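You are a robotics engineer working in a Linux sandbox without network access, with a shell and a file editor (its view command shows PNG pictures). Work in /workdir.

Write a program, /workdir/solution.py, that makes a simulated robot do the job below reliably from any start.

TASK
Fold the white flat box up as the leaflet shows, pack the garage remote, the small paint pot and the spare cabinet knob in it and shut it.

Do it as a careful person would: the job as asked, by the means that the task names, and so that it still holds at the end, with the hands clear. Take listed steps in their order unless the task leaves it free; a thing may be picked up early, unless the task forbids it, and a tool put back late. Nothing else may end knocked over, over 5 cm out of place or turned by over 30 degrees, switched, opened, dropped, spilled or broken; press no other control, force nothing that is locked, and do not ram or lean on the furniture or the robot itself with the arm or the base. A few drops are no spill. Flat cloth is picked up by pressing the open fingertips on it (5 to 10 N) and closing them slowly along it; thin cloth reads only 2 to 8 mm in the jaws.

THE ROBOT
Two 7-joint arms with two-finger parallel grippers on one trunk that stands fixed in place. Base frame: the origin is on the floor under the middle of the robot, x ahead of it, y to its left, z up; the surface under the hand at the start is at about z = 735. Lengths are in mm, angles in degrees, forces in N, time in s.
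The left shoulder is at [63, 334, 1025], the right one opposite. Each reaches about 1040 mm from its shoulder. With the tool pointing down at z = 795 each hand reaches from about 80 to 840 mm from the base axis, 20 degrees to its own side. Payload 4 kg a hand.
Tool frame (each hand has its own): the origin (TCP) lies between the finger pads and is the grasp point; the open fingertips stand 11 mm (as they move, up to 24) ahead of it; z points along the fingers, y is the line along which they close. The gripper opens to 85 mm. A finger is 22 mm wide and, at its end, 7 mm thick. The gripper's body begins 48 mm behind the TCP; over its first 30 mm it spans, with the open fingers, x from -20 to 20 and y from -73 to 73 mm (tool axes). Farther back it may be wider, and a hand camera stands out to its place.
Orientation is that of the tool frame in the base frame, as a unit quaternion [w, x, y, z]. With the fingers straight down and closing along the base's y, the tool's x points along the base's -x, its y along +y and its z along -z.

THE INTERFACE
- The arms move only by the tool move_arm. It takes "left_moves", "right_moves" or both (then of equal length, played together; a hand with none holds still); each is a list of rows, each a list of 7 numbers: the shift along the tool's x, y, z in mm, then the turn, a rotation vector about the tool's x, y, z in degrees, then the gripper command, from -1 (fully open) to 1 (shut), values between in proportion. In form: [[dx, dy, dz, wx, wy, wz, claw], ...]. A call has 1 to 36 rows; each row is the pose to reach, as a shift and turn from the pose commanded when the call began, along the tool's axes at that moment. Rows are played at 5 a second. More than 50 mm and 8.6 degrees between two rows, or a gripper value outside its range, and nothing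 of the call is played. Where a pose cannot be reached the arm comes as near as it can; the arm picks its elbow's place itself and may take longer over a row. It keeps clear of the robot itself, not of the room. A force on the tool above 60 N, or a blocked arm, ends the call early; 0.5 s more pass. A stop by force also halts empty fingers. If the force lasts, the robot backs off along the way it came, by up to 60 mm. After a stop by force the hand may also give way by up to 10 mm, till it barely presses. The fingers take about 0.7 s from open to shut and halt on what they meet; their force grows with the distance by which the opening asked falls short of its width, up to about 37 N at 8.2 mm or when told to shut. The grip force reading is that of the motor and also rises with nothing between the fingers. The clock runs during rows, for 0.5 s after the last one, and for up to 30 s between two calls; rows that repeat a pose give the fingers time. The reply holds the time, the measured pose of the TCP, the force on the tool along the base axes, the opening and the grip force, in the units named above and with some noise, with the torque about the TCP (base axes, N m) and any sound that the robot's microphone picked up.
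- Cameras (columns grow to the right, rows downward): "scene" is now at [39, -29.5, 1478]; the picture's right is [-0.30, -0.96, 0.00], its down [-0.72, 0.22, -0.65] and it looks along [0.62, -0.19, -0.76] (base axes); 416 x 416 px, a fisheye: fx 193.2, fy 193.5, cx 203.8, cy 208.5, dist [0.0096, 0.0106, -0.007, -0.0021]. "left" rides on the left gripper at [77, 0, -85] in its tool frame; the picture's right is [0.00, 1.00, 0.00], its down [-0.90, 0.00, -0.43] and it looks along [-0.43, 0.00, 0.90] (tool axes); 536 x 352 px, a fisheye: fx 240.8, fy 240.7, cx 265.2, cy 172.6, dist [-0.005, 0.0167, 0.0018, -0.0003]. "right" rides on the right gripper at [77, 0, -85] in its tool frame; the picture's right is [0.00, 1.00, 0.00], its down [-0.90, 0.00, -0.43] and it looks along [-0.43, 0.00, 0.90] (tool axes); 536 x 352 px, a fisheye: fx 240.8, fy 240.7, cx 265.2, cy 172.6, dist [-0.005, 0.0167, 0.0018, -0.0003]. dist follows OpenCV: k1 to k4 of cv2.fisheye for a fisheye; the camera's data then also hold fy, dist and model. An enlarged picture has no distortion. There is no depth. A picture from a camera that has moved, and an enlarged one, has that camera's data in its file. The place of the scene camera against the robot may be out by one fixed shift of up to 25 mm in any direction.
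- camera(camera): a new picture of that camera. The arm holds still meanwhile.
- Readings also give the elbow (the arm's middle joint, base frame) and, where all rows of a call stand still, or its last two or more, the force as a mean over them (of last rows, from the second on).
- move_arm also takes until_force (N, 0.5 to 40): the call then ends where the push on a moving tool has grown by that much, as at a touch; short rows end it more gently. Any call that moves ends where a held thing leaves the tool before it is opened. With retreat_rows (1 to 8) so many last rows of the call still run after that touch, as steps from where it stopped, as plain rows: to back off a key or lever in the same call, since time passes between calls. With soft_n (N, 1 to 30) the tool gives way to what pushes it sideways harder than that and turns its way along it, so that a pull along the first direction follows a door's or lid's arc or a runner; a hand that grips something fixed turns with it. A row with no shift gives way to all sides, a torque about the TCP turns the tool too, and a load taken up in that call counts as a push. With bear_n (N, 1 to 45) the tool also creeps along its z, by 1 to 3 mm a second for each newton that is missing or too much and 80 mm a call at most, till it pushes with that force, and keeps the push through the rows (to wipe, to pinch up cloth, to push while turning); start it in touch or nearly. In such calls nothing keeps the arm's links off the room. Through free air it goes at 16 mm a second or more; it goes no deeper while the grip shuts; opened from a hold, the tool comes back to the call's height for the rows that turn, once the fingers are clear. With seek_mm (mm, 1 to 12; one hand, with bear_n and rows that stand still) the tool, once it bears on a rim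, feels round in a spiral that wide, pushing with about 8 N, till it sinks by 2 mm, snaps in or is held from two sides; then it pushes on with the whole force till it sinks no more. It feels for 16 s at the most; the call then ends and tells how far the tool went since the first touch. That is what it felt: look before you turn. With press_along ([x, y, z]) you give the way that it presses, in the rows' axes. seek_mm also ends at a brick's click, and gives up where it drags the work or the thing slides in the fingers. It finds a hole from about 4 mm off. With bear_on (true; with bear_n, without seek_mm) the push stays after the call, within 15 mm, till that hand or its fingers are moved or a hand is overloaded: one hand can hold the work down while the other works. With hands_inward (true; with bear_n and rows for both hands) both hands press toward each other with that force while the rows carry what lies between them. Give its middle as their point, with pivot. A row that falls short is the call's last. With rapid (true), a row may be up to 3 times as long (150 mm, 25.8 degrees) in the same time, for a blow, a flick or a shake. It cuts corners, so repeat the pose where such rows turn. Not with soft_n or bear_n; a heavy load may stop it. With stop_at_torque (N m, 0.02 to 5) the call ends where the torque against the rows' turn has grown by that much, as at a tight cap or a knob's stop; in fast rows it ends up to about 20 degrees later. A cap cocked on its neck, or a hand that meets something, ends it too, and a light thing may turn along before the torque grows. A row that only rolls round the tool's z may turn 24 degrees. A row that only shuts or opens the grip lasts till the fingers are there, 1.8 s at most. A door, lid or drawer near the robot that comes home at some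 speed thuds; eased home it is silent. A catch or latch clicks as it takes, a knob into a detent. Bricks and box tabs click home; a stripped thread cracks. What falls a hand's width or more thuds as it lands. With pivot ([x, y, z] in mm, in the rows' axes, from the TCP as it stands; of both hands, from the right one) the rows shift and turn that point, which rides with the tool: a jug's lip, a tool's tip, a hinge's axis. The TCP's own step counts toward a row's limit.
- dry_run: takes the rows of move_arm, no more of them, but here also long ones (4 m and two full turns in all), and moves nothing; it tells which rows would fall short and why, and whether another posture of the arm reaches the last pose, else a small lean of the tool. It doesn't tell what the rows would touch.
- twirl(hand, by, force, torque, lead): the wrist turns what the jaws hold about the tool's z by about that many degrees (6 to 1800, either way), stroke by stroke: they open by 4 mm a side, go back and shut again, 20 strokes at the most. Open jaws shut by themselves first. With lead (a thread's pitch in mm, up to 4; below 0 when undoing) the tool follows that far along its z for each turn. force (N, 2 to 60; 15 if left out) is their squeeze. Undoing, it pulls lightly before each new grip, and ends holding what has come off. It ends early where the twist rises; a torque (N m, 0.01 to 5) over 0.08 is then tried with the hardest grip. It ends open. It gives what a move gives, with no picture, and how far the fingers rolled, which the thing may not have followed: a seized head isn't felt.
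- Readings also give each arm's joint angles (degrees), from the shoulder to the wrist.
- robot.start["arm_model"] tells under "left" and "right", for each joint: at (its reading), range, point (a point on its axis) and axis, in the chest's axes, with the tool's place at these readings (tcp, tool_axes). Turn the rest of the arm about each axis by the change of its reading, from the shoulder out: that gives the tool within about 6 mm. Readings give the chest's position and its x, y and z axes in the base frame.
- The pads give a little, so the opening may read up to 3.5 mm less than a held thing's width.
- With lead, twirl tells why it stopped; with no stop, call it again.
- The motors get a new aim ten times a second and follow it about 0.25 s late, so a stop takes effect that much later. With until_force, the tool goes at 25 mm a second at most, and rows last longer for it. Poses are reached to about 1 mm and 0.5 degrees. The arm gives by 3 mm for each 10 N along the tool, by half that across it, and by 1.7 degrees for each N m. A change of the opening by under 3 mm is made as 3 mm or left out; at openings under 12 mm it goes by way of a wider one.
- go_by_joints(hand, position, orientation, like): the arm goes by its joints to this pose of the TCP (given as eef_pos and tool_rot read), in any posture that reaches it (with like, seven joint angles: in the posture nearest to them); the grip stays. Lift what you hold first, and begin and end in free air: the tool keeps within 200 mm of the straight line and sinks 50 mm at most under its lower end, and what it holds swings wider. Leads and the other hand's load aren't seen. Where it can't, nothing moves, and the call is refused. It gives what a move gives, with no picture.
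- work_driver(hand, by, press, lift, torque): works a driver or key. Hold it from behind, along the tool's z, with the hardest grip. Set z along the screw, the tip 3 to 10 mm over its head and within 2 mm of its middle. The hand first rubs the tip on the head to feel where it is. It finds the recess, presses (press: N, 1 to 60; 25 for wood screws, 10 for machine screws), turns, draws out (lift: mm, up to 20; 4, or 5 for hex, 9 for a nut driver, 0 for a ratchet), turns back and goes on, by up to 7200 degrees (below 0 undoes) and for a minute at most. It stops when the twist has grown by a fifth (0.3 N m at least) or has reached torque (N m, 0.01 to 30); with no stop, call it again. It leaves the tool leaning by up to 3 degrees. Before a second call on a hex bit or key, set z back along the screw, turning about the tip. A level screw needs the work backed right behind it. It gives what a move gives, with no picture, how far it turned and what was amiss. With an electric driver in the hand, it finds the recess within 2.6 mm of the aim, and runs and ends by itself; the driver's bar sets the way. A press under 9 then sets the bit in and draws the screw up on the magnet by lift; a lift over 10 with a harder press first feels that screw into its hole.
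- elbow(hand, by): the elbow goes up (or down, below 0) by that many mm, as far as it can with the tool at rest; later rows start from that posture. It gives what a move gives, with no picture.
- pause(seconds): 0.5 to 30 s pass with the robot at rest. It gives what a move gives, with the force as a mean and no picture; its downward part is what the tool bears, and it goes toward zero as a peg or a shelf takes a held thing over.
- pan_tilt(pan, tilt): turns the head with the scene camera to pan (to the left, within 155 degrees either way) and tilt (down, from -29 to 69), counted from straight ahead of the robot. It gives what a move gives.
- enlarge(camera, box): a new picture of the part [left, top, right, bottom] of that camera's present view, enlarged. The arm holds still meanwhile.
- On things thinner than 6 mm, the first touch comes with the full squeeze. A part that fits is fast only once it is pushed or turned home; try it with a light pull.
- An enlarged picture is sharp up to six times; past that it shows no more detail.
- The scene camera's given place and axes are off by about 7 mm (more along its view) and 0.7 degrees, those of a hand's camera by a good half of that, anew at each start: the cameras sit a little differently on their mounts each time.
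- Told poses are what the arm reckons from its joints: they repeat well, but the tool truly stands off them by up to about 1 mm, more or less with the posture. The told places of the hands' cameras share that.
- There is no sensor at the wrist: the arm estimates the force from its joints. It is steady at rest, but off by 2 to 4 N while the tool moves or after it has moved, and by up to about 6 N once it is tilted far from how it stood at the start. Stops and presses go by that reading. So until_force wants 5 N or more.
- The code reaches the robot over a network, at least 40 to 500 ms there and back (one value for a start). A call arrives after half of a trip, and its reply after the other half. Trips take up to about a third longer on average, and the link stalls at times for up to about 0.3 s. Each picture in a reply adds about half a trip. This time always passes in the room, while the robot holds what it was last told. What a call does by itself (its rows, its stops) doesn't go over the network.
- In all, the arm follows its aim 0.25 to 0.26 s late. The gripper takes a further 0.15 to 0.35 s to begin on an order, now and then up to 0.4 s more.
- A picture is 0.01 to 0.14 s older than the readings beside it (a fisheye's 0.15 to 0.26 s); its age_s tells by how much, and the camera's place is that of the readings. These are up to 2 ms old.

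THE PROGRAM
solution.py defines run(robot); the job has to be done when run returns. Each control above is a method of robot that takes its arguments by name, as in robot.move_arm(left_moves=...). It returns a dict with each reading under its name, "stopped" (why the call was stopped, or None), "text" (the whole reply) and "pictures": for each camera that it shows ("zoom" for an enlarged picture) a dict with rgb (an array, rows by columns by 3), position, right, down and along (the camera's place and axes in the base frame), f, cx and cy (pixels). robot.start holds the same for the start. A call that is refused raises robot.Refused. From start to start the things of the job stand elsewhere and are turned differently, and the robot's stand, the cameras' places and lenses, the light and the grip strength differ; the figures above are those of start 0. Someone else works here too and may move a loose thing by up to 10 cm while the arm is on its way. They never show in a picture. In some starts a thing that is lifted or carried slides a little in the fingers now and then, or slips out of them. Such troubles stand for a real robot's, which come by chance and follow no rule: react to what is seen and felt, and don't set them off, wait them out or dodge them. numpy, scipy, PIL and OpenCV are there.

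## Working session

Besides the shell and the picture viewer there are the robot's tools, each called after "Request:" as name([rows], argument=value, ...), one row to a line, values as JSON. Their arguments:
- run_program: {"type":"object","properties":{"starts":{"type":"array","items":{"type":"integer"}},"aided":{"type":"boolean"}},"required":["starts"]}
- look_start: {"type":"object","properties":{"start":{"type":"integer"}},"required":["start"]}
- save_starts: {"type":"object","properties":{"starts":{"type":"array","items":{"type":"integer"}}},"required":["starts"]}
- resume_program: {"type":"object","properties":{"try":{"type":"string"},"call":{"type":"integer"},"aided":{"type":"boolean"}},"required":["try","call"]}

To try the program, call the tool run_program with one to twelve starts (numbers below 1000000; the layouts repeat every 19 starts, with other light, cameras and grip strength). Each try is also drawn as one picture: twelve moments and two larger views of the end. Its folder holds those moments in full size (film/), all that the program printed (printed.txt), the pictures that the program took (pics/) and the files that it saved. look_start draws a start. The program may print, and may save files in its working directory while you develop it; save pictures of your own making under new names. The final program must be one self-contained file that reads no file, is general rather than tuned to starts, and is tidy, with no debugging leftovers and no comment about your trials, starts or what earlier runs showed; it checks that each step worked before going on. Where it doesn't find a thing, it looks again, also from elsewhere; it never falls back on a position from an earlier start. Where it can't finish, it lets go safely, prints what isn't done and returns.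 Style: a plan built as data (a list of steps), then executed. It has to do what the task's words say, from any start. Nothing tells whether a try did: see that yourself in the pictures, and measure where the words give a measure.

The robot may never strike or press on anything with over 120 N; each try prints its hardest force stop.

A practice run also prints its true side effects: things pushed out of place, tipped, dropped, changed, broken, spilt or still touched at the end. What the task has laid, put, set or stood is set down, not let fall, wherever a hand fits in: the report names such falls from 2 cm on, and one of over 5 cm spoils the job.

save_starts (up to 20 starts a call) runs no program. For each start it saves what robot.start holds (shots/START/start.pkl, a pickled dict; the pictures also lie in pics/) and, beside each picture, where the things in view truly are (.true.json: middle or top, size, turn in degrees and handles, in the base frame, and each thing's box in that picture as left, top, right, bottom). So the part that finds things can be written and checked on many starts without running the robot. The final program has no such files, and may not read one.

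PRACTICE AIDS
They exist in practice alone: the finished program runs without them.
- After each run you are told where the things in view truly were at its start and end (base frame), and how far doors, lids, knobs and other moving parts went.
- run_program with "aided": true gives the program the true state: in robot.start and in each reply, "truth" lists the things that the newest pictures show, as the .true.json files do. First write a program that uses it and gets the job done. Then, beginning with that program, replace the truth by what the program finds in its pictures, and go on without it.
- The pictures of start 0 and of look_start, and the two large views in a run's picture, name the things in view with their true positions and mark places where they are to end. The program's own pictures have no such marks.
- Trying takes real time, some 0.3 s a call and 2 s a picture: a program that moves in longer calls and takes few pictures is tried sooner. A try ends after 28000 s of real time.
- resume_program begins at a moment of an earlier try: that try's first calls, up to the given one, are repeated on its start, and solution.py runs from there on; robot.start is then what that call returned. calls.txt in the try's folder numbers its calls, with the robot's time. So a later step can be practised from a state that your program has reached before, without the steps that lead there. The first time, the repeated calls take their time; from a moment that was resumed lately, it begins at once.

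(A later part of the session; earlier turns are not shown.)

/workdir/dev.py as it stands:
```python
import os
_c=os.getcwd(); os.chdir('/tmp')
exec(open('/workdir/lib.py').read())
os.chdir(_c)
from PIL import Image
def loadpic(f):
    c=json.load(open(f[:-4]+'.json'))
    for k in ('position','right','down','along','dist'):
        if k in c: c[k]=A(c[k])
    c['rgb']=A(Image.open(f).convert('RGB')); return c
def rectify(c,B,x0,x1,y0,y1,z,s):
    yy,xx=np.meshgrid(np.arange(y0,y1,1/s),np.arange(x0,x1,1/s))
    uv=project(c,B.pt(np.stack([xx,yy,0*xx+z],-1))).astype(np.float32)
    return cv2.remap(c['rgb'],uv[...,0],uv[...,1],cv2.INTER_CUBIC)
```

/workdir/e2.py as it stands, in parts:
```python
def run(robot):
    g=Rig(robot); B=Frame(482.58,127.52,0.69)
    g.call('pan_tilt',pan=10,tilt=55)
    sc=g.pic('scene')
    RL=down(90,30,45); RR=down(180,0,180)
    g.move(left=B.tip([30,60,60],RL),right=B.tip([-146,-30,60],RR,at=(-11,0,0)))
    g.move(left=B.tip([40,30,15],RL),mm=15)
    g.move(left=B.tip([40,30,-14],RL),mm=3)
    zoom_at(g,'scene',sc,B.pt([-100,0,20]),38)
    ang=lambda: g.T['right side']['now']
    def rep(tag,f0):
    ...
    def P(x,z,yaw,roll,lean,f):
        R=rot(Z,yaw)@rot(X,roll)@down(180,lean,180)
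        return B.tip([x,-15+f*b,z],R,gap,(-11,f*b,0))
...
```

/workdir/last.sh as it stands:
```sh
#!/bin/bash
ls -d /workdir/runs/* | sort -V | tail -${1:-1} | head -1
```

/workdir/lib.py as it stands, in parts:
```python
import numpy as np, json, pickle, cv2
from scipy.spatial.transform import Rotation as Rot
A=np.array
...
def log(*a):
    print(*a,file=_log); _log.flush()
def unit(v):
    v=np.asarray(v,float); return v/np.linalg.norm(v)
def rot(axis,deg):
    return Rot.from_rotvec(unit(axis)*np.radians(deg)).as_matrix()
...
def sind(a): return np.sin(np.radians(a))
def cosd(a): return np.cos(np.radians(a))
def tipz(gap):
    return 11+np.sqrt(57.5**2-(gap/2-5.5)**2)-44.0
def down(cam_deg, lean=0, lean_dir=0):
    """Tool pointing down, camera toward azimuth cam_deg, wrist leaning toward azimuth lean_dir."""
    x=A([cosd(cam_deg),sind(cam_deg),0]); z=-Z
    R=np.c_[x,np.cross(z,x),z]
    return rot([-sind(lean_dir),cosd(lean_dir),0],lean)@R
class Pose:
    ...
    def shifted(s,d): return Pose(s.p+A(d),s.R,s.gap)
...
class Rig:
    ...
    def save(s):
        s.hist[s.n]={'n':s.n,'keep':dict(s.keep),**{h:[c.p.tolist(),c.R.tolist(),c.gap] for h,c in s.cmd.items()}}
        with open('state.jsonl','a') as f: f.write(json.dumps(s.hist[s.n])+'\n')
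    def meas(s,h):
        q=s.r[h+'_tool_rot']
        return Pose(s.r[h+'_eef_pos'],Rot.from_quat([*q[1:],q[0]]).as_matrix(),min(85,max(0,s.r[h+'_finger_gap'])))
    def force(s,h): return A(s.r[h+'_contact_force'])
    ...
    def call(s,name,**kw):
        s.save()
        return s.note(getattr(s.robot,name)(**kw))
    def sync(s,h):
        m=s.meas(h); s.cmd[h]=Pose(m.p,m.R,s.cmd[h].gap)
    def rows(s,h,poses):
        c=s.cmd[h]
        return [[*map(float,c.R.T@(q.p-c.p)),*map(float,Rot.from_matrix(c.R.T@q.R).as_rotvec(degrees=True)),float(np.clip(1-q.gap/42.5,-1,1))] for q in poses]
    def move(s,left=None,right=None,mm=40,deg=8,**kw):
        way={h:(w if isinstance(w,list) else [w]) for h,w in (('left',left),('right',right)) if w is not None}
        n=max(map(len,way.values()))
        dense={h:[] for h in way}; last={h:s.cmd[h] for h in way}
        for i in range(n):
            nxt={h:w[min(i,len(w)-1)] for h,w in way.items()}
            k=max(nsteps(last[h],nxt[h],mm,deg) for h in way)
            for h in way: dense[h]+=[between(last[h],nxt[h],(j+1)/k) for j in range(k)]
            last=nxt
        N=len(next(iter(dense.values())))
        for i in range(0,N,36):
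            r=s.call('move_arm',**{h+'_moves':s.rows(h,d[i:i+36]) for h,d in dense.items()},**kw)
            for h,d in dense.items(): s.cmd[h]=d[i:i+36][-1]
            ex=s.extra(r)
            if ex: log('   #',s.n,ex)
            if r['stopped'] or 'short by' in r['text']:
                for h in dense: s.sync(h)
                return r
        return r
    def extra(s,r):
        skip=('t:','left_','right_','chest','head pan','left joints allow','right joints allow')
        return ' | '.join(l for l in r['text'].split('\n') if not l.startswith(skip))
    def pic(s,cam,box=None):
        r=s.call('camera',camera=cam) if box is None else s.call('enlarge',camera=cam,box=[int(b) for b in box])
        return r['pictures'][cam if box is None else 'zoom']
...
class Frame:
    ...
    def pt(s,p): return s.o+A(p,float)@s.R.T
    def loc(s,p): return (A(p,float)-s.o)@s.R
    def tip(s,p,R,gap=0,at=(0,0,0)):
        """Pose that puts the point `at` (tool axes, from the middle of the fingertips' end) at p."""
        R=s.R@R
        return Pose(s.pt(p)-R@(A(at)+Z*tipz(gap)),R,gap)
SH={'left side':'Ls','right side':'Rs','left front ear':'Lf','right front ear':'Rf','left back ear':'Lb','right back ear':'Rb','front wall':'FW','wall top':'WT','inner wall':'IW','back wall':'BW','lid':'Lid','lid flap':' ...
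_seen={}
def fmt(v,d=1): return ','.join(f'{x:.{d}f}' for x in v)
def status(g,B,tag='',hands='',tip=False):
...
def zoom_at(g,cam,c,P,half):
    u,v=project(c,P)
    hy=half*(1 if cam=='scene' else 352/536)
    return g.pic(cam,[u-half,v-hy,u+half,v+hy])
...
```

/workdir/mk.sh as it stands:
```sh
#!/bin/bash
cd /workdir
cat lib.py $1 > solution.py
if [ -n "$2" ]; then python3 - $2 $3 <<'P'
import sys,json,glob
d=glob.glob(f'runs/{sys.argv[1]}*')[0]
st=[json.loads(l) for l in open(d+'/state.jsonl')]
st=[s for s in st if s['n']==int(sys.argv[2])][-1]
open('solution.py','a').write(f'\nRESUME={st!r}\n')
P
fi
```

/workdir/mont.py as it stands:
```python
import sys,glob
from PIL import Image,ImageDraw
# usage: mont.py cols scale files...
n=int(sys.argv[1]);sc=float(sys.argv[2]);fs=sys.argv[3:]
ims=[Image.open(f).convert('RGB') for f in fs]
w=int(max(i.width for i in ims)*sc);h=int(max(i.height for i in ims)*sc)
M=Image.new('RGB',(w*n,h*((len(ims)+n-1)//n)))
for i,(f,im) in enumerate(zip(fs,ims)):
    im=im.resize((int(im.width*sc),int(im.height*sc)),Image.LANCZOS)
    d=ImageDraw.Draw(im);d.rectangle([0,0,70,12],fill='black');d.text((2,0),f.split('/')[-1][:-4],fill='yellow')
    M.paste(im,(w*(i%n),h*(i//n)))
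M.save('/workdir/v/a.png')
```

```bash
cd /workdir
cat > arm.py <<'E'
from dev import *
AM=pickle.load(open('/workdir/shots/0/start.pkl','rb'))['arm_model']
def fk(h,q):
    m=AM[h]; R=np.eye(3); t=np.zeros(3); pts=[];axs=[]
    for i in range(7):
        p=R@A(m['point'][i])+t; a=R@unit(m['axis'][i]); pts.append(p); axs.append(a)
        Q=rot(a,q[i]-m['at'][i]) if abs(q[i]-m['at'][i])>1e-9 else np.eye(3)
        R=Q@R; t=Q@(t-p)+p
    o=A([0,0,1024.9])
    return R@A(m['tcp'])+t+o,R@A(m['tool_axes']).T,A(pts)+o,A(axs)
def ik(h,P,q0):
    q=A(q0,float)
    for it in range(60):
        p,R,pts,ax=fk(h,q)
        e=np.r_[P.p-p,200*Rot.from_matrix(P.R@R.T).as_rotvec()]
        if np.abs(e).max()<0.2: break
        J=np.r_[np.cross(ax,p-pts).T,200*ax.T]
        d=np.degrees(J.T@np.linalg.solve(J@J.T+100*np.eye(6),e))
        q+=d*min(1,10/np.abs(d).max())
    return q,pts
if __name__=='__main__':
    d=pickle.load(open('shots/5/start.pkl','rb'))
    for h in ('left','right'): print(fk(h,d[h+'_joint angles'])[0],d[h+'_eef_pos'])
    for s in range(19):
        d=pickle.load(open(f'shots/{s}/start.pkl','rb')); print(s,d['left_joint angles'],d['right_joint angles'])
E
python3 arm.py
```

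```text
[ 485.53728077  243.54396661 1044.03134911] [485.7, 243.8, 1044.2]
[ 480.56867162 -253.99385504 1035.66179234] [480.8, -254.0, 1035.4]
0 [34.1, 31.8, 72.6, 93.9, -31.0, 77.6, -137.0] [38.0, 17.0, -6.9, 82.1, 2.0, 81.1, 135.1]
1 [-40.3, 40.1, -72.7, 81.3, 38.1, 85.8, 149.2] [7.6, 32.6, -30.1, 70.1, 15.9, 81.2, 143.9]
2 [7.9, 25.0, 46.4, 89.1, -18.6, 73.9, -139.0] [44.2, 20.3, -2.2, 80.4, 0.7, 79.4, 133.6]
3 [-7.5, 31.2, 30.7, 80.4, -16.0, 72.8, -140.9] [45.6, 23.2, -0.2, 90.3, 0.1, 66.5, 134.2]
4 [-1.0, 29.5, -34.4, 77.3, 16.5, 78.2, 146.6] [-10.6, 17.3, -45.8, 86.3, 12.4, 81.6, 144.3]
5 [-18.3, 23.4, -44.1, 84.4, 16.3, 78.8, 153.4] [-33.9, 36.4, -77.2, 86.5, 35.5, 85.2, 136.2]
6 [-33.7, 29.9, -66.4, 90.3, 28.0, 78.2, 144.4] [36.7, 16.7, -6.7, 90.0, 2.0, 73.2, 136.3]
7 [3.1, 34.9, 47.0, 76.6, -25.2, 79.1, -136.7] [22.5, 23.5, -16.0, 77.7, 6.4, 79.7, 141.6]
8 [30.5, 23.6, 58.1, 85.9, -20.3, 81.6, -151.7] [48.7, 22.0, 1.9, 76.7, -0.8, 81.3, 133.2]
9 [2.5, 37.2, 41.6, 72.1, -24.1, 79.2, -142.4] [43.1, 19.2, -1.7, 85.8, 0.7, 74.9, 135.1]
10 [33.7, 30.1, 62.0, 92.4, -27.4, 74.2, -147.2] [34.8, 16.4, -8.9, 89.5, 2.6, 74.3, 135.9]
11 [-41.6, 27.0, -71.1, 89.0, 25.7, 82.3, 149.0] [1.0, 33.5, -39.4, 72.8, 20.8, 80.7, 141.2]
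12 [6.5, 27.9, 39.8, 89.0, -18.7, 69.8, -143.8] [20.9, 26.7, -20.3, 82.2, 9.4, 72.8, 138.0]
13 [-33.9, 36.9, -63.3, 86.8, 33.4, 76.9, 147.5] [21.6, 22.5, -16.0, 77.9, 6.1, 80.5, 142.6]
14 [35.0, 31.7, 62.2, 90.1, -28.7, 75.7, -149.0] [-4.0, 30.5, -40.7, 75.4, 19.6, 81.1, 144.2]
15 [-16.3, 20.1, -36.0, 87.0, 12.0, 76.8, 159.1] [-7.5, 32.5, -44.4, 81.3, 22.7, 75.3, 141.8]
16 [27.4, 32.9, 60.2, 83.0, -28.5, 80.4, -146.6] [12.7, 36.3, -28.6, 67.7, 16.7, 80.0, 140.6]
17 [-35.3, 31.4, -60.2, 80.3, 27.2, 83.6, 155.9] [3.2, 33.2, -35.1, 74.2, 18.8, 78.3, 142.4]
18 [-44.9, 27.9, -76.1, 87.9, 27.1, 85.3, 148.2] [-9.2, 32.5, -46.7, 81.2, 23.7, 76.4, 141.4]
```

```bash
cd /workdir && cat >> lib.py <<'E'
def sub(B,x,y,deg):
    p=B.pt([x,y,0]); return Frame(p[0],p[1],B.th+deg,p[2])
def boxframe(g,B=None):
    """dev: box frame from the truth"""
    b=g.T['box']; th=b['yaw']%360-180
    ds=[]
    for n,t in g.T.items():
        if n in g.fresh and n in ('front wall','back wall'): ds.append((A(t['pivot'][:2]),1 if n=='front wall' else -1))
    if len(ds)==2:
        d=sum(p*s for p,s in ds); t2=np.degrees(np.arctan2(-d[0],d[1])); th=(th+t2)/2
    return Frame(*b['centre'][:2],th)
def go(g,h,w,**kw): return g.move(**{h:w},**kw)
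def tip_of(g,h,at=(0,0,0)):
    m=g.meas(h); return m.p+m.R@(A(at)+Z*tipz(g.cmd[h].gap))
def lowest(R,gap):
    """Height of the fingertips' middle above their lowest corner."""
    return 11*abs(R[2,0])+(gap/2+6.5)*abs(R[2,1])
def hold(g,h,B,xy,R,gap=0,newtons=32,against=(0,0),z=2.8,via=70):
    z0=z+lowest(R,gap)
    go(g,h,B.tip([*xy,via],R,gap)); go(g,h,B.tip([*xy,z0+4],R,gap),mm=15); f0=g.force(h)
    go(g,h,B.tip([*xy,z0-3],R,gap),mm=3)
    want=B.R@A([*against,newtons])
    for i in range(3):
        miss=want-(g.force(h)-f0)
        if i and np.abs(miss).max()<2: break
        go(g,h,g.cmd[h].shifted(-miss*A([.6,.6,.47])),mm=4)
    log(f'   hold {h} F',fmt((g.force(h)-f0)@B.R),'e',fmt((g.meas(h).p-g.cmd[h].p)@B.R))
def unhold(g,h,up=70):
    m=g.meas(h); c=g.cmd[h]
    go(g,h,[Pose(m.p+Z*2,c.R,c.gap)],mm=5); go(g,h,[Pose(m.p+Z*up,c.R,c.gap)],mm=25)
class Edge:
    """Finger poses at a panel's edge; frame E has its origin under the hinge and x toward the blank's middle."""
    def __init__(s,E,L,flip=False,first=1,gap=46,y=0): s.E=E; s.L=L; s.flip=flip; s.first=first; s.gap=gap; s.b=gap/2+6; s.y=y
    def at(s,f): return (11,-f*s.first*s.b,0) if s.flip else (-11,f*s.first*s.b,0)
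    def pose(s,x,z,yaw=0,roll=0,lean=0,f=0):
        R=rot(Z,yaw*s.first)@rot(X,roll*s.first)@down(0 if s.flip else 180,lean,180)
        return s.E.tip([x,s.y+f*s.first*s.b,z],R,s.gap,s.at(f))
    def arc(s,a,d=14,lean=None,L=None):
        L=L or s.L
        lean=np.clip(75-a,-15,20) if lean is None else lean
        m=max(a,90-lean)
        return s.pose(-L*cosd(a)-1.4*sind(a)+d*cosd(m),1.4+L*sind(a)-1.4*cosd(a)-d*sind(m),0,0,lean,0)
def catch(g,h,e,push=11):
    P=e.pose; L=e.L
    go(g,h,P(-L-8,70,-5,0,1,1)); go(g,h,P(-L-8,5,-5,0,1,1),mm=20); go(g,h,[P(-L-8,-1,-5,0,1,1),P(-L-5,-1,-5,0,1,1)],mm=3); f0=g.force(h)
    x=-L+6
    for i in range(3):
        go(g,h,P(x,-1,-5,0,1,1),mm=3); F=-((g.force(h)-f0)@e.E.R)[0]
        edge=e.E.loc(tip_of(g,h,e.at(1)))
        log(f'   press x{x+L:.1f} F{F:.1f} edge',fmt(edge+[L,0,0]))
        if F>push-1.5: break
        x+=(push-F)*1.1
    go(g,h,[P(x,5,-5,3,1,1),P(x,10,-5,7,3,1),P(x,10,0,7,3,1),P(x,3,4,7,3,-1)],mm=3,deg=3)
    log('   caught F',fmt((g.force(h)-f0)@e.E.R),'e',fmt((g.meas(h).p-g.cmd[h].p)@e.E.R))
    return x
def raise_panel(g,h,e,x,top,d=14):
    P=e.pose; k=e.L/53.6
    w=[P(x+dx*k,z*k,4*(1-i/7),7*(1-i/7),lean,-1) for i,(dx,z,lean) in enumerate(((0,8,8),(1,13,14),(2,18,20),(4,23,20),(7,27,20),(10,30,20),(13,33,20)))]
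    go(g,h,w+[e.arc(a,d) for a in range(70,top+1,5)],mm=6)
E
cat > e3.py <<'E'
def run(robot):
    g=Rig(robot); B=Frame(482.58,127.52,0.69)
    g.call('pan_tilt',pan=10,tilt=55)
    sc=g.pic('scene')
    g.move(left=B.tip([30,260,200],down(90),0),right=B.tip([-146,-130,160],down(180),46))
    hold(g,'left',B,(0,45),down(90,30,90),40,32,(-4,0))
    zoom_at(g,'scene',sc,B.pt([0,0,20]),45); status(g,B,'held')
    e=Edge(sub(B,-86.4,0,0),53.6,y=-25)
    x=catch(g,'right',e); status(g,B,'caught')
    raise_panel(g,'right',e,x,135); status(g,B,'over','r')
    def release(tag):
        g.move(right=[e.arc(a) for a in range(130,55,-10)],mm=12); status(g,B,tag)
    release('quick')
    for i in range(2):
        g.move(right=[e.arc(a) for a in range(65,136,10)],mm=12); status(g,B,'again'); release('  rel')
    g.move(right=[e.arc(a) for a in range(65,136,10)],mm=12); g.call('pause',seconds=30);g.call('pause',seconds=30); status(g,B,'held 60s'); release('  rel')
    g.call('pause',seconds=30); status(g,B,'30s later')
    g.move(right=[e.arc(a) for a in range(65,171,5)],mm=12); status(g,B,'170','r'); release('  rel')
    g.move(right=g.cmd['right'].shifted([0,0,70]))
    # far side
    unhold(g,'left',30); B=boxframe(g); hold(g,'left',B,(0,45),down(90,30,90),40,32,(4,0),via=40)
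    e=Edge(sub(B,86.4,0,180),53.6,flip=True,first=-1,y=25)
    g.move(right=e.pose(-60,110))
    x=catch(g,'right',e); status(g,B,'caught')
    raise_panel(g,'right',e,x,175); status(g,B,'over','r'); zoom_at(g,'scene',sc,B.pt([0,0,20]),45)
    release('rel'); g.move(right=g.cmd['right'].shifted([0,0,70]))
    unhold(g,'left',100);  zoom_at(g,'scene',sc,B.pt([0,0,20]),45); status(g,B,'end'); g.save()
E
./mk.sh e3.py
```

```text
(no output)
```

Request:
run_program(starts=[0], aided=true)

```text
start 0: the program ran to its end; ended at 191 s after 52 calls; force stops 0; side effects: none; picture: runs/014_start0/film.png
truly, at the start (base frame, mm): white flat box middle [483.0, 128.0, 736.0], turned -179.0 degrees; garage remote middle [586.0, 393.0, 743.0], turned -97.0 degrees; white flat box inside top [483.0, 126.0, 738.0], turned -179.0 degrees; small paint pot middle [445.0, -327.0, 748.0], turned 23.0 degrees; spare cabinet knob middle [460.0, 378.0, 747.0], turned -33.0 degrees; white flat box inner wall middle [480.0, 305.0, 736.0], turned to -0.0 degrees (shut 90.0, open 0.0); white flat box wall top middle [481.0, 276.0, 736.0], turned to -0.0 degrees (shut 90.0, open 0.0); white flat box front wall middle [481.0, 246.0, 736.0], turned to -0.0 degrees (shut 90.0, open 0.0); white flat box left front ear middle [594.0, 247.0, 736.0], turned to -0.0 degrees (shut 90.0, open 0.0); white flat box right front ear middle [368.0, 244.0, 736.0], turned to -0.0 degrees (shut 90.0, open 0.0); white flat box right back ear middle [371.0, 9.0, 736.0], turned to 0.0 degrees (shut 90.0, open 0.0); white flat box right lid wing middle [383.0, -108.0, 736.0], turned to 0.0 degrees (shut 90.0, open 0.0); white flat box back wall middle [484.0, 9.0, 736.0],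 turned to -0.0 degrees (shut 90.0, open 0.0); white flat box lid middle [485.0, -104.0, 736.0], turned to 0.0 degrees (shut 90.0, open 0.0); white flat box right side middle [369.0, 126.0, 736.0], turned to 0.0 degrees (shut 90.0, open 0.0); white flat box lid flap middle [487.0, -212.0, 736.0], turned to 0.0 degrees (shut 90.0, open 0.0)
truly, at the end (base frame, mm): white flat box middle [490.0, 128.0, 737.0], turned -178.0 degrees; garage remote middle [586.0, 393.0, 743.0], turned -97.0 degrees; white flat box inside top [490.0, 126.0, 738.0], turned -178.0 degrees; spare cabinet knob middle [460.0, 378.0, 747.0], turned -33.0 degrees; white flat box left side middle [603.0, 132.0, 737.0], turned to 0.0 degrees (shut 90.0, open 0.0); white flat box left back ear middle [607.0, 14.0, 737.0], turned to 0.0 degrees (shut 90.0, open 0.0); white flat box front wall middle [486.0, 246.0, 737.0], turned to 0.0 degrees (shut 90.0, open 0.0); white flat box right side middle [399.0, 125.0, 763.0], turned to 80.8 degrees (shut 90.0, open 0.0); white flat box right front ear middle [389.0, 241.0, 762.0], turned to -12.9 degrees (shut 90.0, open 0.0); white flat box wall top middle [485.0, 276.0, 737.0], turned to -0.0 degrees (shut 90.0, open 0.0); leaflet middle [784.0, 106.0, 868.0], turned -103.0 degrees; white flat box left front ear middle [599.0, 249.0, 737.0], turned to 0.0 degrees (shut 90.0, open 0.0); white flat box back wall middle [494.0, 10.0, 737.0], turned to 0.0 degrees (shut 90.0, open 0.0); white flat box inner wall middle [484.0, 305.0, 737.0], turned to -0.0 degrees (shut 90.0, open 0.0); white flat box right back ear middle [397.0, 8.0, 762.0], turned to -12.8 degrees (shut 90.0, open 0.0); white flat box left lid wing middle [601.0, -103.0, 737.0],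 turned to 0.0 degrees (shut 90.0, open 0.0)
truly, parts that move: white flat box inner wall turns from 90 (shut) to 0 (open) degrees: -0 at the start, -0 to -0 on the way, -0 at the end; white flat box wall top turns from 90 (shut) to 0 (open) degrees: -0 at the start, -0 to -0 on the way, -0 at the end; white flat box front wall turns from 90 (shut) to 0 (open) degrees: -0 at the start, -0 to -0 on the way, 0 at the end; white flat box left front ear turns from 90 (shut) to 0 (open) degrees: -0 at the start, -0 to -0 on the way, 0 at the end; white flat box right front ear turns from 90 (shut) to 0 (open) degrees: -0 at the start, -25.5 to -0 on the way, -12.9 at the end; white flat box right back ear turns from 90 (shut) to 0 (open) degrees: 0 at the start, -25.5 to 0 on the way, -12.8 at the end; white flat box right lid wing turns from 90 (shut) to 0 (open) degrees: 0 at the start, 0 to 0 on the way, 0 at the end; white flat box back wall turns from 90 (shut) to 0 (open) degrees: -0 at the start, -0 to -0 on the way, 0 at the end
```

```bash
cd /workdir; D=$(./last.sh); cat $D/log.txt; python3 mont.py 3 1 $D/pics/*zoom.png
```

```text
   hold left F -3.8,0.5,31.4 e 1.2,-1.4,15.2
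[9] held box(483,128,736) y-179 t0
   press x6.0 F7.7 edge 1.0,4.3,-0.3
   press x9.6 F10.8 edge 2.0,4.4,-0.3
   caught F -4.4,0.7,-4.0 e -3.3,-0.5,-1.7
[15] caught Rs=8 box(486,128,736) y-179 t0
[16] over R:e(1.0,0.2,2.1) F(-2.8,-1.1,3.3) Rs=128 box(488,128,736) y-178 t0
[17] quick Rs=65
[18] again Rs=127
[19]   rel Rs=68
[20] again Rs=126
[21]   rel Rs=69
[24] held 60s Rs=126 box(489,128,736) y-178 t0
[25]   rel Rs=74
[26] 30s later
[27] 170 R:e(-2.2,1.4,12.0) F(-9.7,-3.8,20.5) Rs=147 Rf=-26 Rb=-26
   # 28 stopped in row 4 (right hand): the held thing left the tool; the commanded pose is now the measured one
[28]   rel Rs=116 Rf=-13 Rb=-13 box(490,128,736) y-178 t0
   hold left F 1.1,-0.0,29.8 e 8.9,-1.7,29.9
   # 38 right hand out of reach, approached as far as the arm can: row 6 (row 6: joint 4 at its end (1 is at the shoulder); short by 22.0 mm and 1.0 degrees)
   # 39 right hand out of reach, approached as far as the arm can: row 1 (row 1: joint 4 at its end (1 is at the shoulder); short by 13.0 mm and 1.0 degrees)
   # 40 right hand out of reach, approached as far as the arm can: row 4 (row 4: joint 4 at its end (1 is at the shoulder); short by 20.0 mm and 1.0 degrees)
   # 41 right hand out of reach, approached as far as the arm can: row 9 (row 9: joint 4 at its end (1 is at the shoulder); short by 4.0 mm and 0.0 degrees)
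   press x6.0 F-1.3 edge 5.1,-4.1,2.5
   press x19.6 F2.2 edge 17.3,-2.7,2.6
   press x29.3 F2.5 edge 27.1,-3.3,2.8
   caught F -0.3,-0.5,1.4 e 0.0,1.1,0.4
[45] caught Rs=81 box(491,128,736) y-178 t0
   # 46 right hand out of reach, approached as far as the arm can: row 3 (row 3: joint 4 at its end (1 is at the shoulder); short by 5.0 mm and 7.0 degrees)
[46] over R:e(0.0,0.0,0.0) F(-0.2,0.5,0.6)
   # 48 right hand out of reach, approached as far as the arm can: row 14 (row 14: joint 4 at its end (1 is at the shoulder); short by 4.0 mm and 3.0 degrees)
[48] rel
   # 49 right hand out of reach, approached as far as the arm can: row 2 (row 2: joint 4 at its end (1 is at the shoulder); short by 35.0 mm and 0.0 degrees)
   # 50 stopped in row 6 (left hand): the held thing left the tool; the commanded pose is now the measured one
[52] end box(490,128,737) y-178 t0
```

View /workdir/v/a.png

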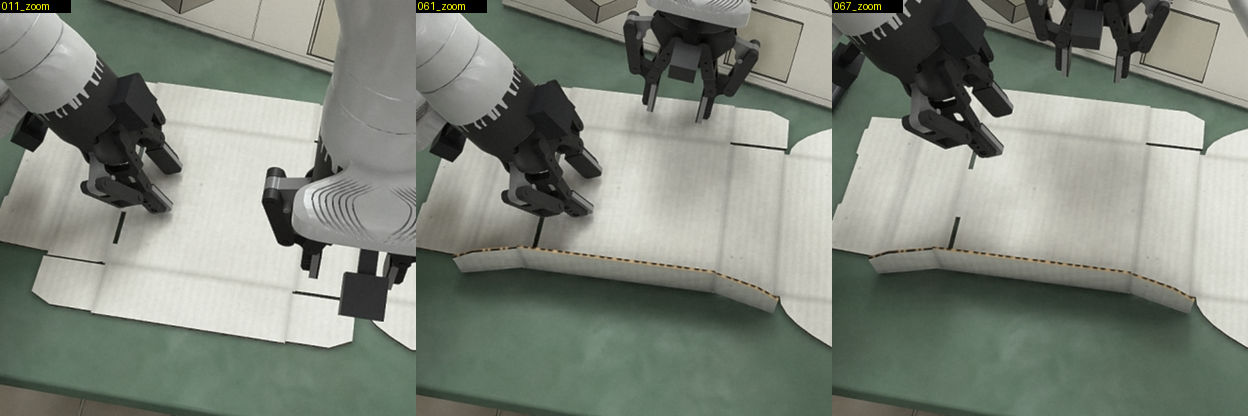

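```bash
cd /workdir
python3 - <<'E'
s=open('lib.py').read()
i=s.index("        N=len(next(iter(dense.values())))");j=s.index("    def extra(")
s=s[:i]+'''        N=len(next(iter(dense.values()))); i=0
        while i<N:
            part={h:d[i:i+36] for h,d in dense.items()}
            r=s.call('move_arm',**{h+'_moves':s.rows(h,d) for h,d in part.items()},**kw)
            for h,d in part.items(): s.cmd[h]=d[-1]
            ex=s.extra(r)
            if ex: log('   #',s.n,ex)
            if r['stopped']:
                was=dict(s.cmd)
                for h in s.cmd: s.sync(h)
                if 'left the tool' in r['text']:
                    k=i+int(re.search(r'row (\\d+)',r['text']).group(1))
                    rest={h:dense[h][min(k,N-1):] if h in dense else [was[h]] for h in s.cmd}
                    return s.move(**rest,mm=mm,deg=deg,**kw)
                return r
            if 'short by' in r['text']:
                for h in dense:
                    if h+' hand out of reach' in r['text'] or len(dense)>1: s.sync(h)
                return r
            i+=36
        return r
    def posture(s,h,P,like):
        q=Rot.from_matrix(P.R).as_quat()
        r=s.call('go_by_joints',hand=h,position=P.p.tolist(),orientation=[float(q[3]),*map(float,q[:3])],like=like)
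        s.sync(h); ex=s.extra(r)
        if ex: log('   #',s.n,ex)
'''+s[j:]
s=s.replace("import numpy as np, json, pickle, cv2","import numpy as np, json, pickle, cv2, re")
s+='''
def drag(g,B,T,pl=(0,60),pr=(0,-250)):
    RL=down(200,15,90); RR=down(160,15,270)
    P=lambda F,xy,R,z: Frame(*F.pt([*xy,0])[:2],0).tip([0,0,z+lowest(R,0)],R,0)
    g.move(left=P(B,pl,RL,60),right=P(B,pr,RR,60)); g.move(left=P(B,pl,RL,7),right=P(B,pr,RR,7),mm=15)
    g.move(left=P(B,pl,RL,-1.5),right=P(B,pr,RR,-1.5),mm=3)
    Fs=[Frame(*(B.o+(T.o-B.o)*t)[:2],B.th+(T.th-B.th)*t) for t in np.linspace(0,1,7)[1:]]
    g.move(left=[P(F,pl,RL,-1.5) for F in Fs],right=[P(F,pr,RR,-1.5) for F in Fs],mm=10); status(g,B,'dragged','lr')
    ml,mr=g.meas('left'),g.meas('right')
    g.move(left=[Pose(ml.p+Z*k,RL,0) for k in (2,60)],right=[Pose(mr.p+Z*k,RR,0) for k in (2,60)],mm=15)
def ear_pose(B,sx,sy,e,R,z=20,r=38):
    d=A([-sx*sind(e),sy*cosd(e),0]); n=A([sx*cosd(e),sy*sind(e),0])
    w=11*abs(n@R[:,0])+7*abs(n@R[:,1])
    return B.tip(A([sx*86.4,sy*88.2,z])+r*d+(1.4+w)*n,R,0)
'''
open('lib.py','w').write(s)
E
cat > e3.py <<'E'
def sides(g,sc):
    B=boxframe(g); hold(g,'right',B,(0,-40),down(90,30,270),40,32,(-4,0))
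    for sx,e in ((-1,Edge(sub(B,-86.4,0,0),53.6,first=-1,y=20)),(1,None)):
        if e is None:
            B=boxframe(g); g.move(right=g.cmd['right'].shifted(B.R@A([-6,0,0]))); B=boxframe(g)
            e=Edge(sub(B,86.4,0,180),53.6,flip=True,first=1,y=-20)
        g.move(left=e.pose(-60,100))
        x=catch(g,'left',e); status(g,B,'caught')
        raise_panel(g,'left',e,x,170); status(g,B,'over','lr'); g.call('pause',seconds=20); status(g,B,'held')
        g.move(left=[e.arc(a) for a in range(150,55,-10)],mm=12); status(g,B,'released','r')
        g.move(left=g.cmd['left'].shifted([0,0,70])); zoom_at(g,'scene',sc,B.pt([0,0,20]),45); status(g,B,'up')
def run(robot):
    g=Rig(robot); B=boxframe(g)
    g.call('pan_tilt',pan=8,tilt=58)
    sc=g.pic('scene')
    g.posture('left',Pose([420,230,980],down(180),85),[-10,30,-30,80,15,80,150])
    g.posture('right',Pose([420,-200,980],down(180),85),[0,25,-30,80,15,80,145])
    log(g.r['left_joint angles'],g.r['right_joint angles'])
    drag(g,B,Frame(410,60,0)); g.pic('scene'); status(g,B,'after drag')
    g.move(left=B.tip([-70,150,120],down(180),46))
    sides(g,sc); log('sides done',g.n)
    B=boxframe(g); R=down(225)
    g.move(left=ear_pose(B,-1,1,-50,R,90)); g.move(left=ear_pose(B,-1,1,-50,R),mm=15); e0=-40
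    for top in (90,120,140,160):
        g.move(left=[ear_pose(B,-1,1,e,R) for e in range(e0,top+1,10)],mm=8); status(g,B,f'ear {top}','l')
        g.move(left=[ear_pose(B,-1,1,e,R) for e in range(top,top-91,-10)],mm=8); status(g,B,f'   rel'); e0=top-90
    g.move(left=g.cmd['left'].shifted([0,0,70])); zoom_at(g,'scene',sc,B.pt([0,0,20]),45); g.save()
E
./mk.sh e3.py
```

```text
(no output)
```

Request:
run_program(starts=[0], aided=true)

```text
start 0: the program ran to its end; ended at 169 s after 55 calls; force stops 0; side effects: owners box is still touched; picture: runs/015_start0/film.png
truly, at the start (base frame, mm): white flat box middle [483.0, 128.0, 736.0], turned -179.0 degrees; garage remote middle [586.0, 393.0, 743.0], turned -97.0 degrees; white flat box inside top [483.0, 126.0, 738.0], turned -179.0 degrees; small paint pot middle [445.0, -327.0, 748.0], turned 23.0 degrees; spare cabinet knob middle [460.0, 378.0, 747.0], turned -33.0 degrees; white flat box inner wall middle [480.0, 305.0, 736.0], turned to -0.0 degrees (shut 90.0, open 0.0); white flat box wall top middle [481.0, 276.0, 736.0], turned to -0.0 degrees (shut 90.0, open 0.0); white flat box front wall middle [481.0, 246.0, 736.0], turned to -0.0 degrees (shut 90.0, open 0.0); white flat box left front ear middle [594.0, 247.0, 736.0], turned to -0.0 degrees (shut 90.0, open 0.0); white flat box right front ear middle [368.0, 244.0, 736.0], turned to -0.0 degrees (shut 90.0, open 0.0); white flat box right back ear middle [371.0, 9.0, 736.0], turned to 0.0 degrees (shut 90.0, open 0.0); white flat box right lid wing middle [383.0, -108.0, 736.0], turned to 0.0 degrees (shut 90.0, open 0.0); white flat box back wall middle [484.0, 9.0, 736.0], turned to -0.0 degrees (shut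 90.0, open 0.0); white flat box lid middle [485.0, -104.0, 736.0], turned to 0.0 degrees (shut 90.0, open 0.0); white flat box right side middle [369.0, 126.0, 736.0], turned to 0.0 degrees (shut 90.0, open 0.0); white flat box lid flap middle [487.0, -212.0, 736.0], turned to 0.0 degrees (shut 90.0, open 0.0)
truly, at the end (base frame, mm): white flat box middle [512.0, 49.0, 736.0], turned 175.0 degrees; garage remote middle [586.0, 393.0, 743.0], turned -97.0 degrees; white flat box inside top [512.0, 47.0, 738.0], turned 175.0 degrees; small paint pot middle [445.0, -335.0, 748.0], turned 21.0 degrees; spare cabinet knob middle [460.0, 378.0, 747.0], turned -33.0 degrees; white flat box back wall middle [501.0, -69.0, 736.0], turned to 0.0 degrees (shut 90.0, open 0.0); white flat box right side middle [399.0, 59.0, 737.0], turned to 0.1 degrees (shut 90.0, open 0.0); white flat box right front ear middle [410.0, 176.0, 737.0], turned to 0.0 degrees (shut 90.0, open 0.0); white flat box front wall middle [522.0, 166.0, 737.0], turned to 0.0 degrees (shut 90.0, open 0.0); white flat box left side middle [625.0, 38.0, 737.0], turned to 0.1 degrees (shut 90.0, open 0.0); white flat box right back ear middle [389.0, -58.0, 737.0], turned to 0.1 degrees (shut 90.0, open 0.0); white flat box wall top middle [525.0, 196.0, 737.0], turned to -0.0 degrees (shut 90.0, open 0.0); white flat box left back ear middle [614.0, -79.0, 737.0], turned to 0.2 degrees (shut 90.0, open 0.0); white flat box inner wall middle [528.0, 225.0, 737.0], turned to -0.0 degrees (shut 90.0, open 0.0); white flat box lid middle [491.0, -182.0, 736.0], turned to -0.0 degrees (shut 90.0, open 0.0); white flat box left front ear middle [635.0, 155.0, 737.0], turned to 0.0 degrees (shut 90.0, open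 0.0)
truly, parts that move: white flat box inner wall turns from 90 (shut) to 0 (open) degrees: -0 at the start, -0 to -0 on the way, -0 at the end; white flat box wall top turns from 90 (shut) to 0 (open) degrees: -0 at the start, -0 to -0 on the way, -0 at the end; white flat box front wall turns from 90 (shut) to 0 (open) degrees: -0 at the start, -0 to -0 on the way, 0 at the end; white flat box left front ear turns from 90 (shut) to 0 (open) degrees: -0 at the start, -0 to 0.1 on the way, 0 at the end; white flat box right front ear turns from 90 (shut) to 0 (open) degrees: -0 at the start, -0 to 0.1 on the way, 0 at the end; white flat box right back ear turns from 90 (shut) to 0 (open) degrees: 0 at the start, 0 to 0.1 on the way, 0.1 at the end; white flat box right lid wing turns from 90 (shut) to 0 (open) degrees: 0 at the start, 0 to 0 on the way, 0 at the end; white flat box back wall turns from 90 (shut) to 0 (open) degrees: -0 at the start, -0 to -0 on the way, 0 at the end
```

```bash
cd /workdir; D=$(./last.sh); cat $D/log.txt; python3 mont.py 3 1 $D/pics/*zoom.png
```

```text
[-12.5, 16.5, -35.3, 103.4, 10.5, 63.5, 153.3] [-12.5, 19.3, -42.4, 101.8, 14.3, 64.6, 145.5]
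[8] dragged L:e(2.3,0.9,2.8) F(2.8,3.1,4.4) R:e(2.5,1.2,2.3) F(2.5,1.1,4.9) box(420,66,736) y-180 t0
[10] after drag box(420,66,737) y-180 t0
   hold right F -3.8,0.1,31.4 e 2.0,4.3,16.9
   press x6.0 F17.7 edge -5.6,-8.7,-0.5
   caught F -24.4,-5.3,-6.4 e -15.2,1.3,-3.8
[23] caught box(420,66,736) y-180 t0
[24] over L:e(0.4,0.7,0.3) F(-0.4,0.3,0.6) R:e(2.0,4.3,16.9) F(-3.8,-1.3,31.7)
[25] held
[26] released R:e(2.3,4.3,16.9) F(-3.7,-0.9,30.7)
[28] up
   # 30 stopped in row 7 (right hand): the held thing left the tool; the commanded pose is now the measured one
   # 31 stops so far: 1 | stopped in row 3 (left hand): the arm was blocked (hand on the other arm); the commanded pose is now the measured one
   # 32 stops so far: 1
   # 33 stops so far: 1
   # 34 stops so far: 1
   # 35 stops so far: 1
   press x6.0 F2.0 edge 3.6,7.3,3.0
   # 36 stops so far: 1
   press x15.9 F2.6 edge 13.5,7.7,2.9
   # 37 stops so far: 1
   press x25.1 F3.3 edge 22.5,8.0,3.0
   # 38 stops so far: 1
   caught F 1.8,1.9,-4.4 e 2.4,-1.6,0.3
[38] caught box(510,49,736) y175 t0
   # 39 stops so far: 1
[39] over L:e(-1.9,0.4,0.7) F(0.8,0.5,-0.2) R:e(4.9,-0.5,-1.2) F(0.4,-0.6,5.5) box(511,50,736) y175 t0
[40] held box(511,49,736) y175 t0
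   # 41 stops so far: 1
[41] released R:e(6.3,-1.9,-1.0) F(1.0,-0.2,4.5) box(512,48,736) y175 t0
   # 42 stops so far: 1
[43] up
sides done 43
   # 44 stops so far: 1
   # 45 stops so far: 1
   # 46 stops so far: 1
[46] ear 90 L:e(-4.3,-0.4,0.8) F(-0.7,0.9,-0.8)
   # 47 stops so far: 1
[47]    rel
   # 48 stops so far: 1
[48] ear 120 L:e(-3.8,0.0,1.3) F(-0.4,1.3,-1.2)
   # 49 stops so far: 1
[49]    rel
   # 50 stops so far: 1
[50] ear 140 L:e(-3.1,-1.0,1.5) F(1.2,1.6,-1.2)
   # 51 stops so far: 1
[51]    rel box(512,49,736) y175 t0
   # 52 stops so far: 1
[52] ear 160 L:e(-2.4,0.1,1.1) F(0.4,0.5,-0.8)
   # 53 stops so far: 1
[53]    rel
   # 54 stops so far: 1
```

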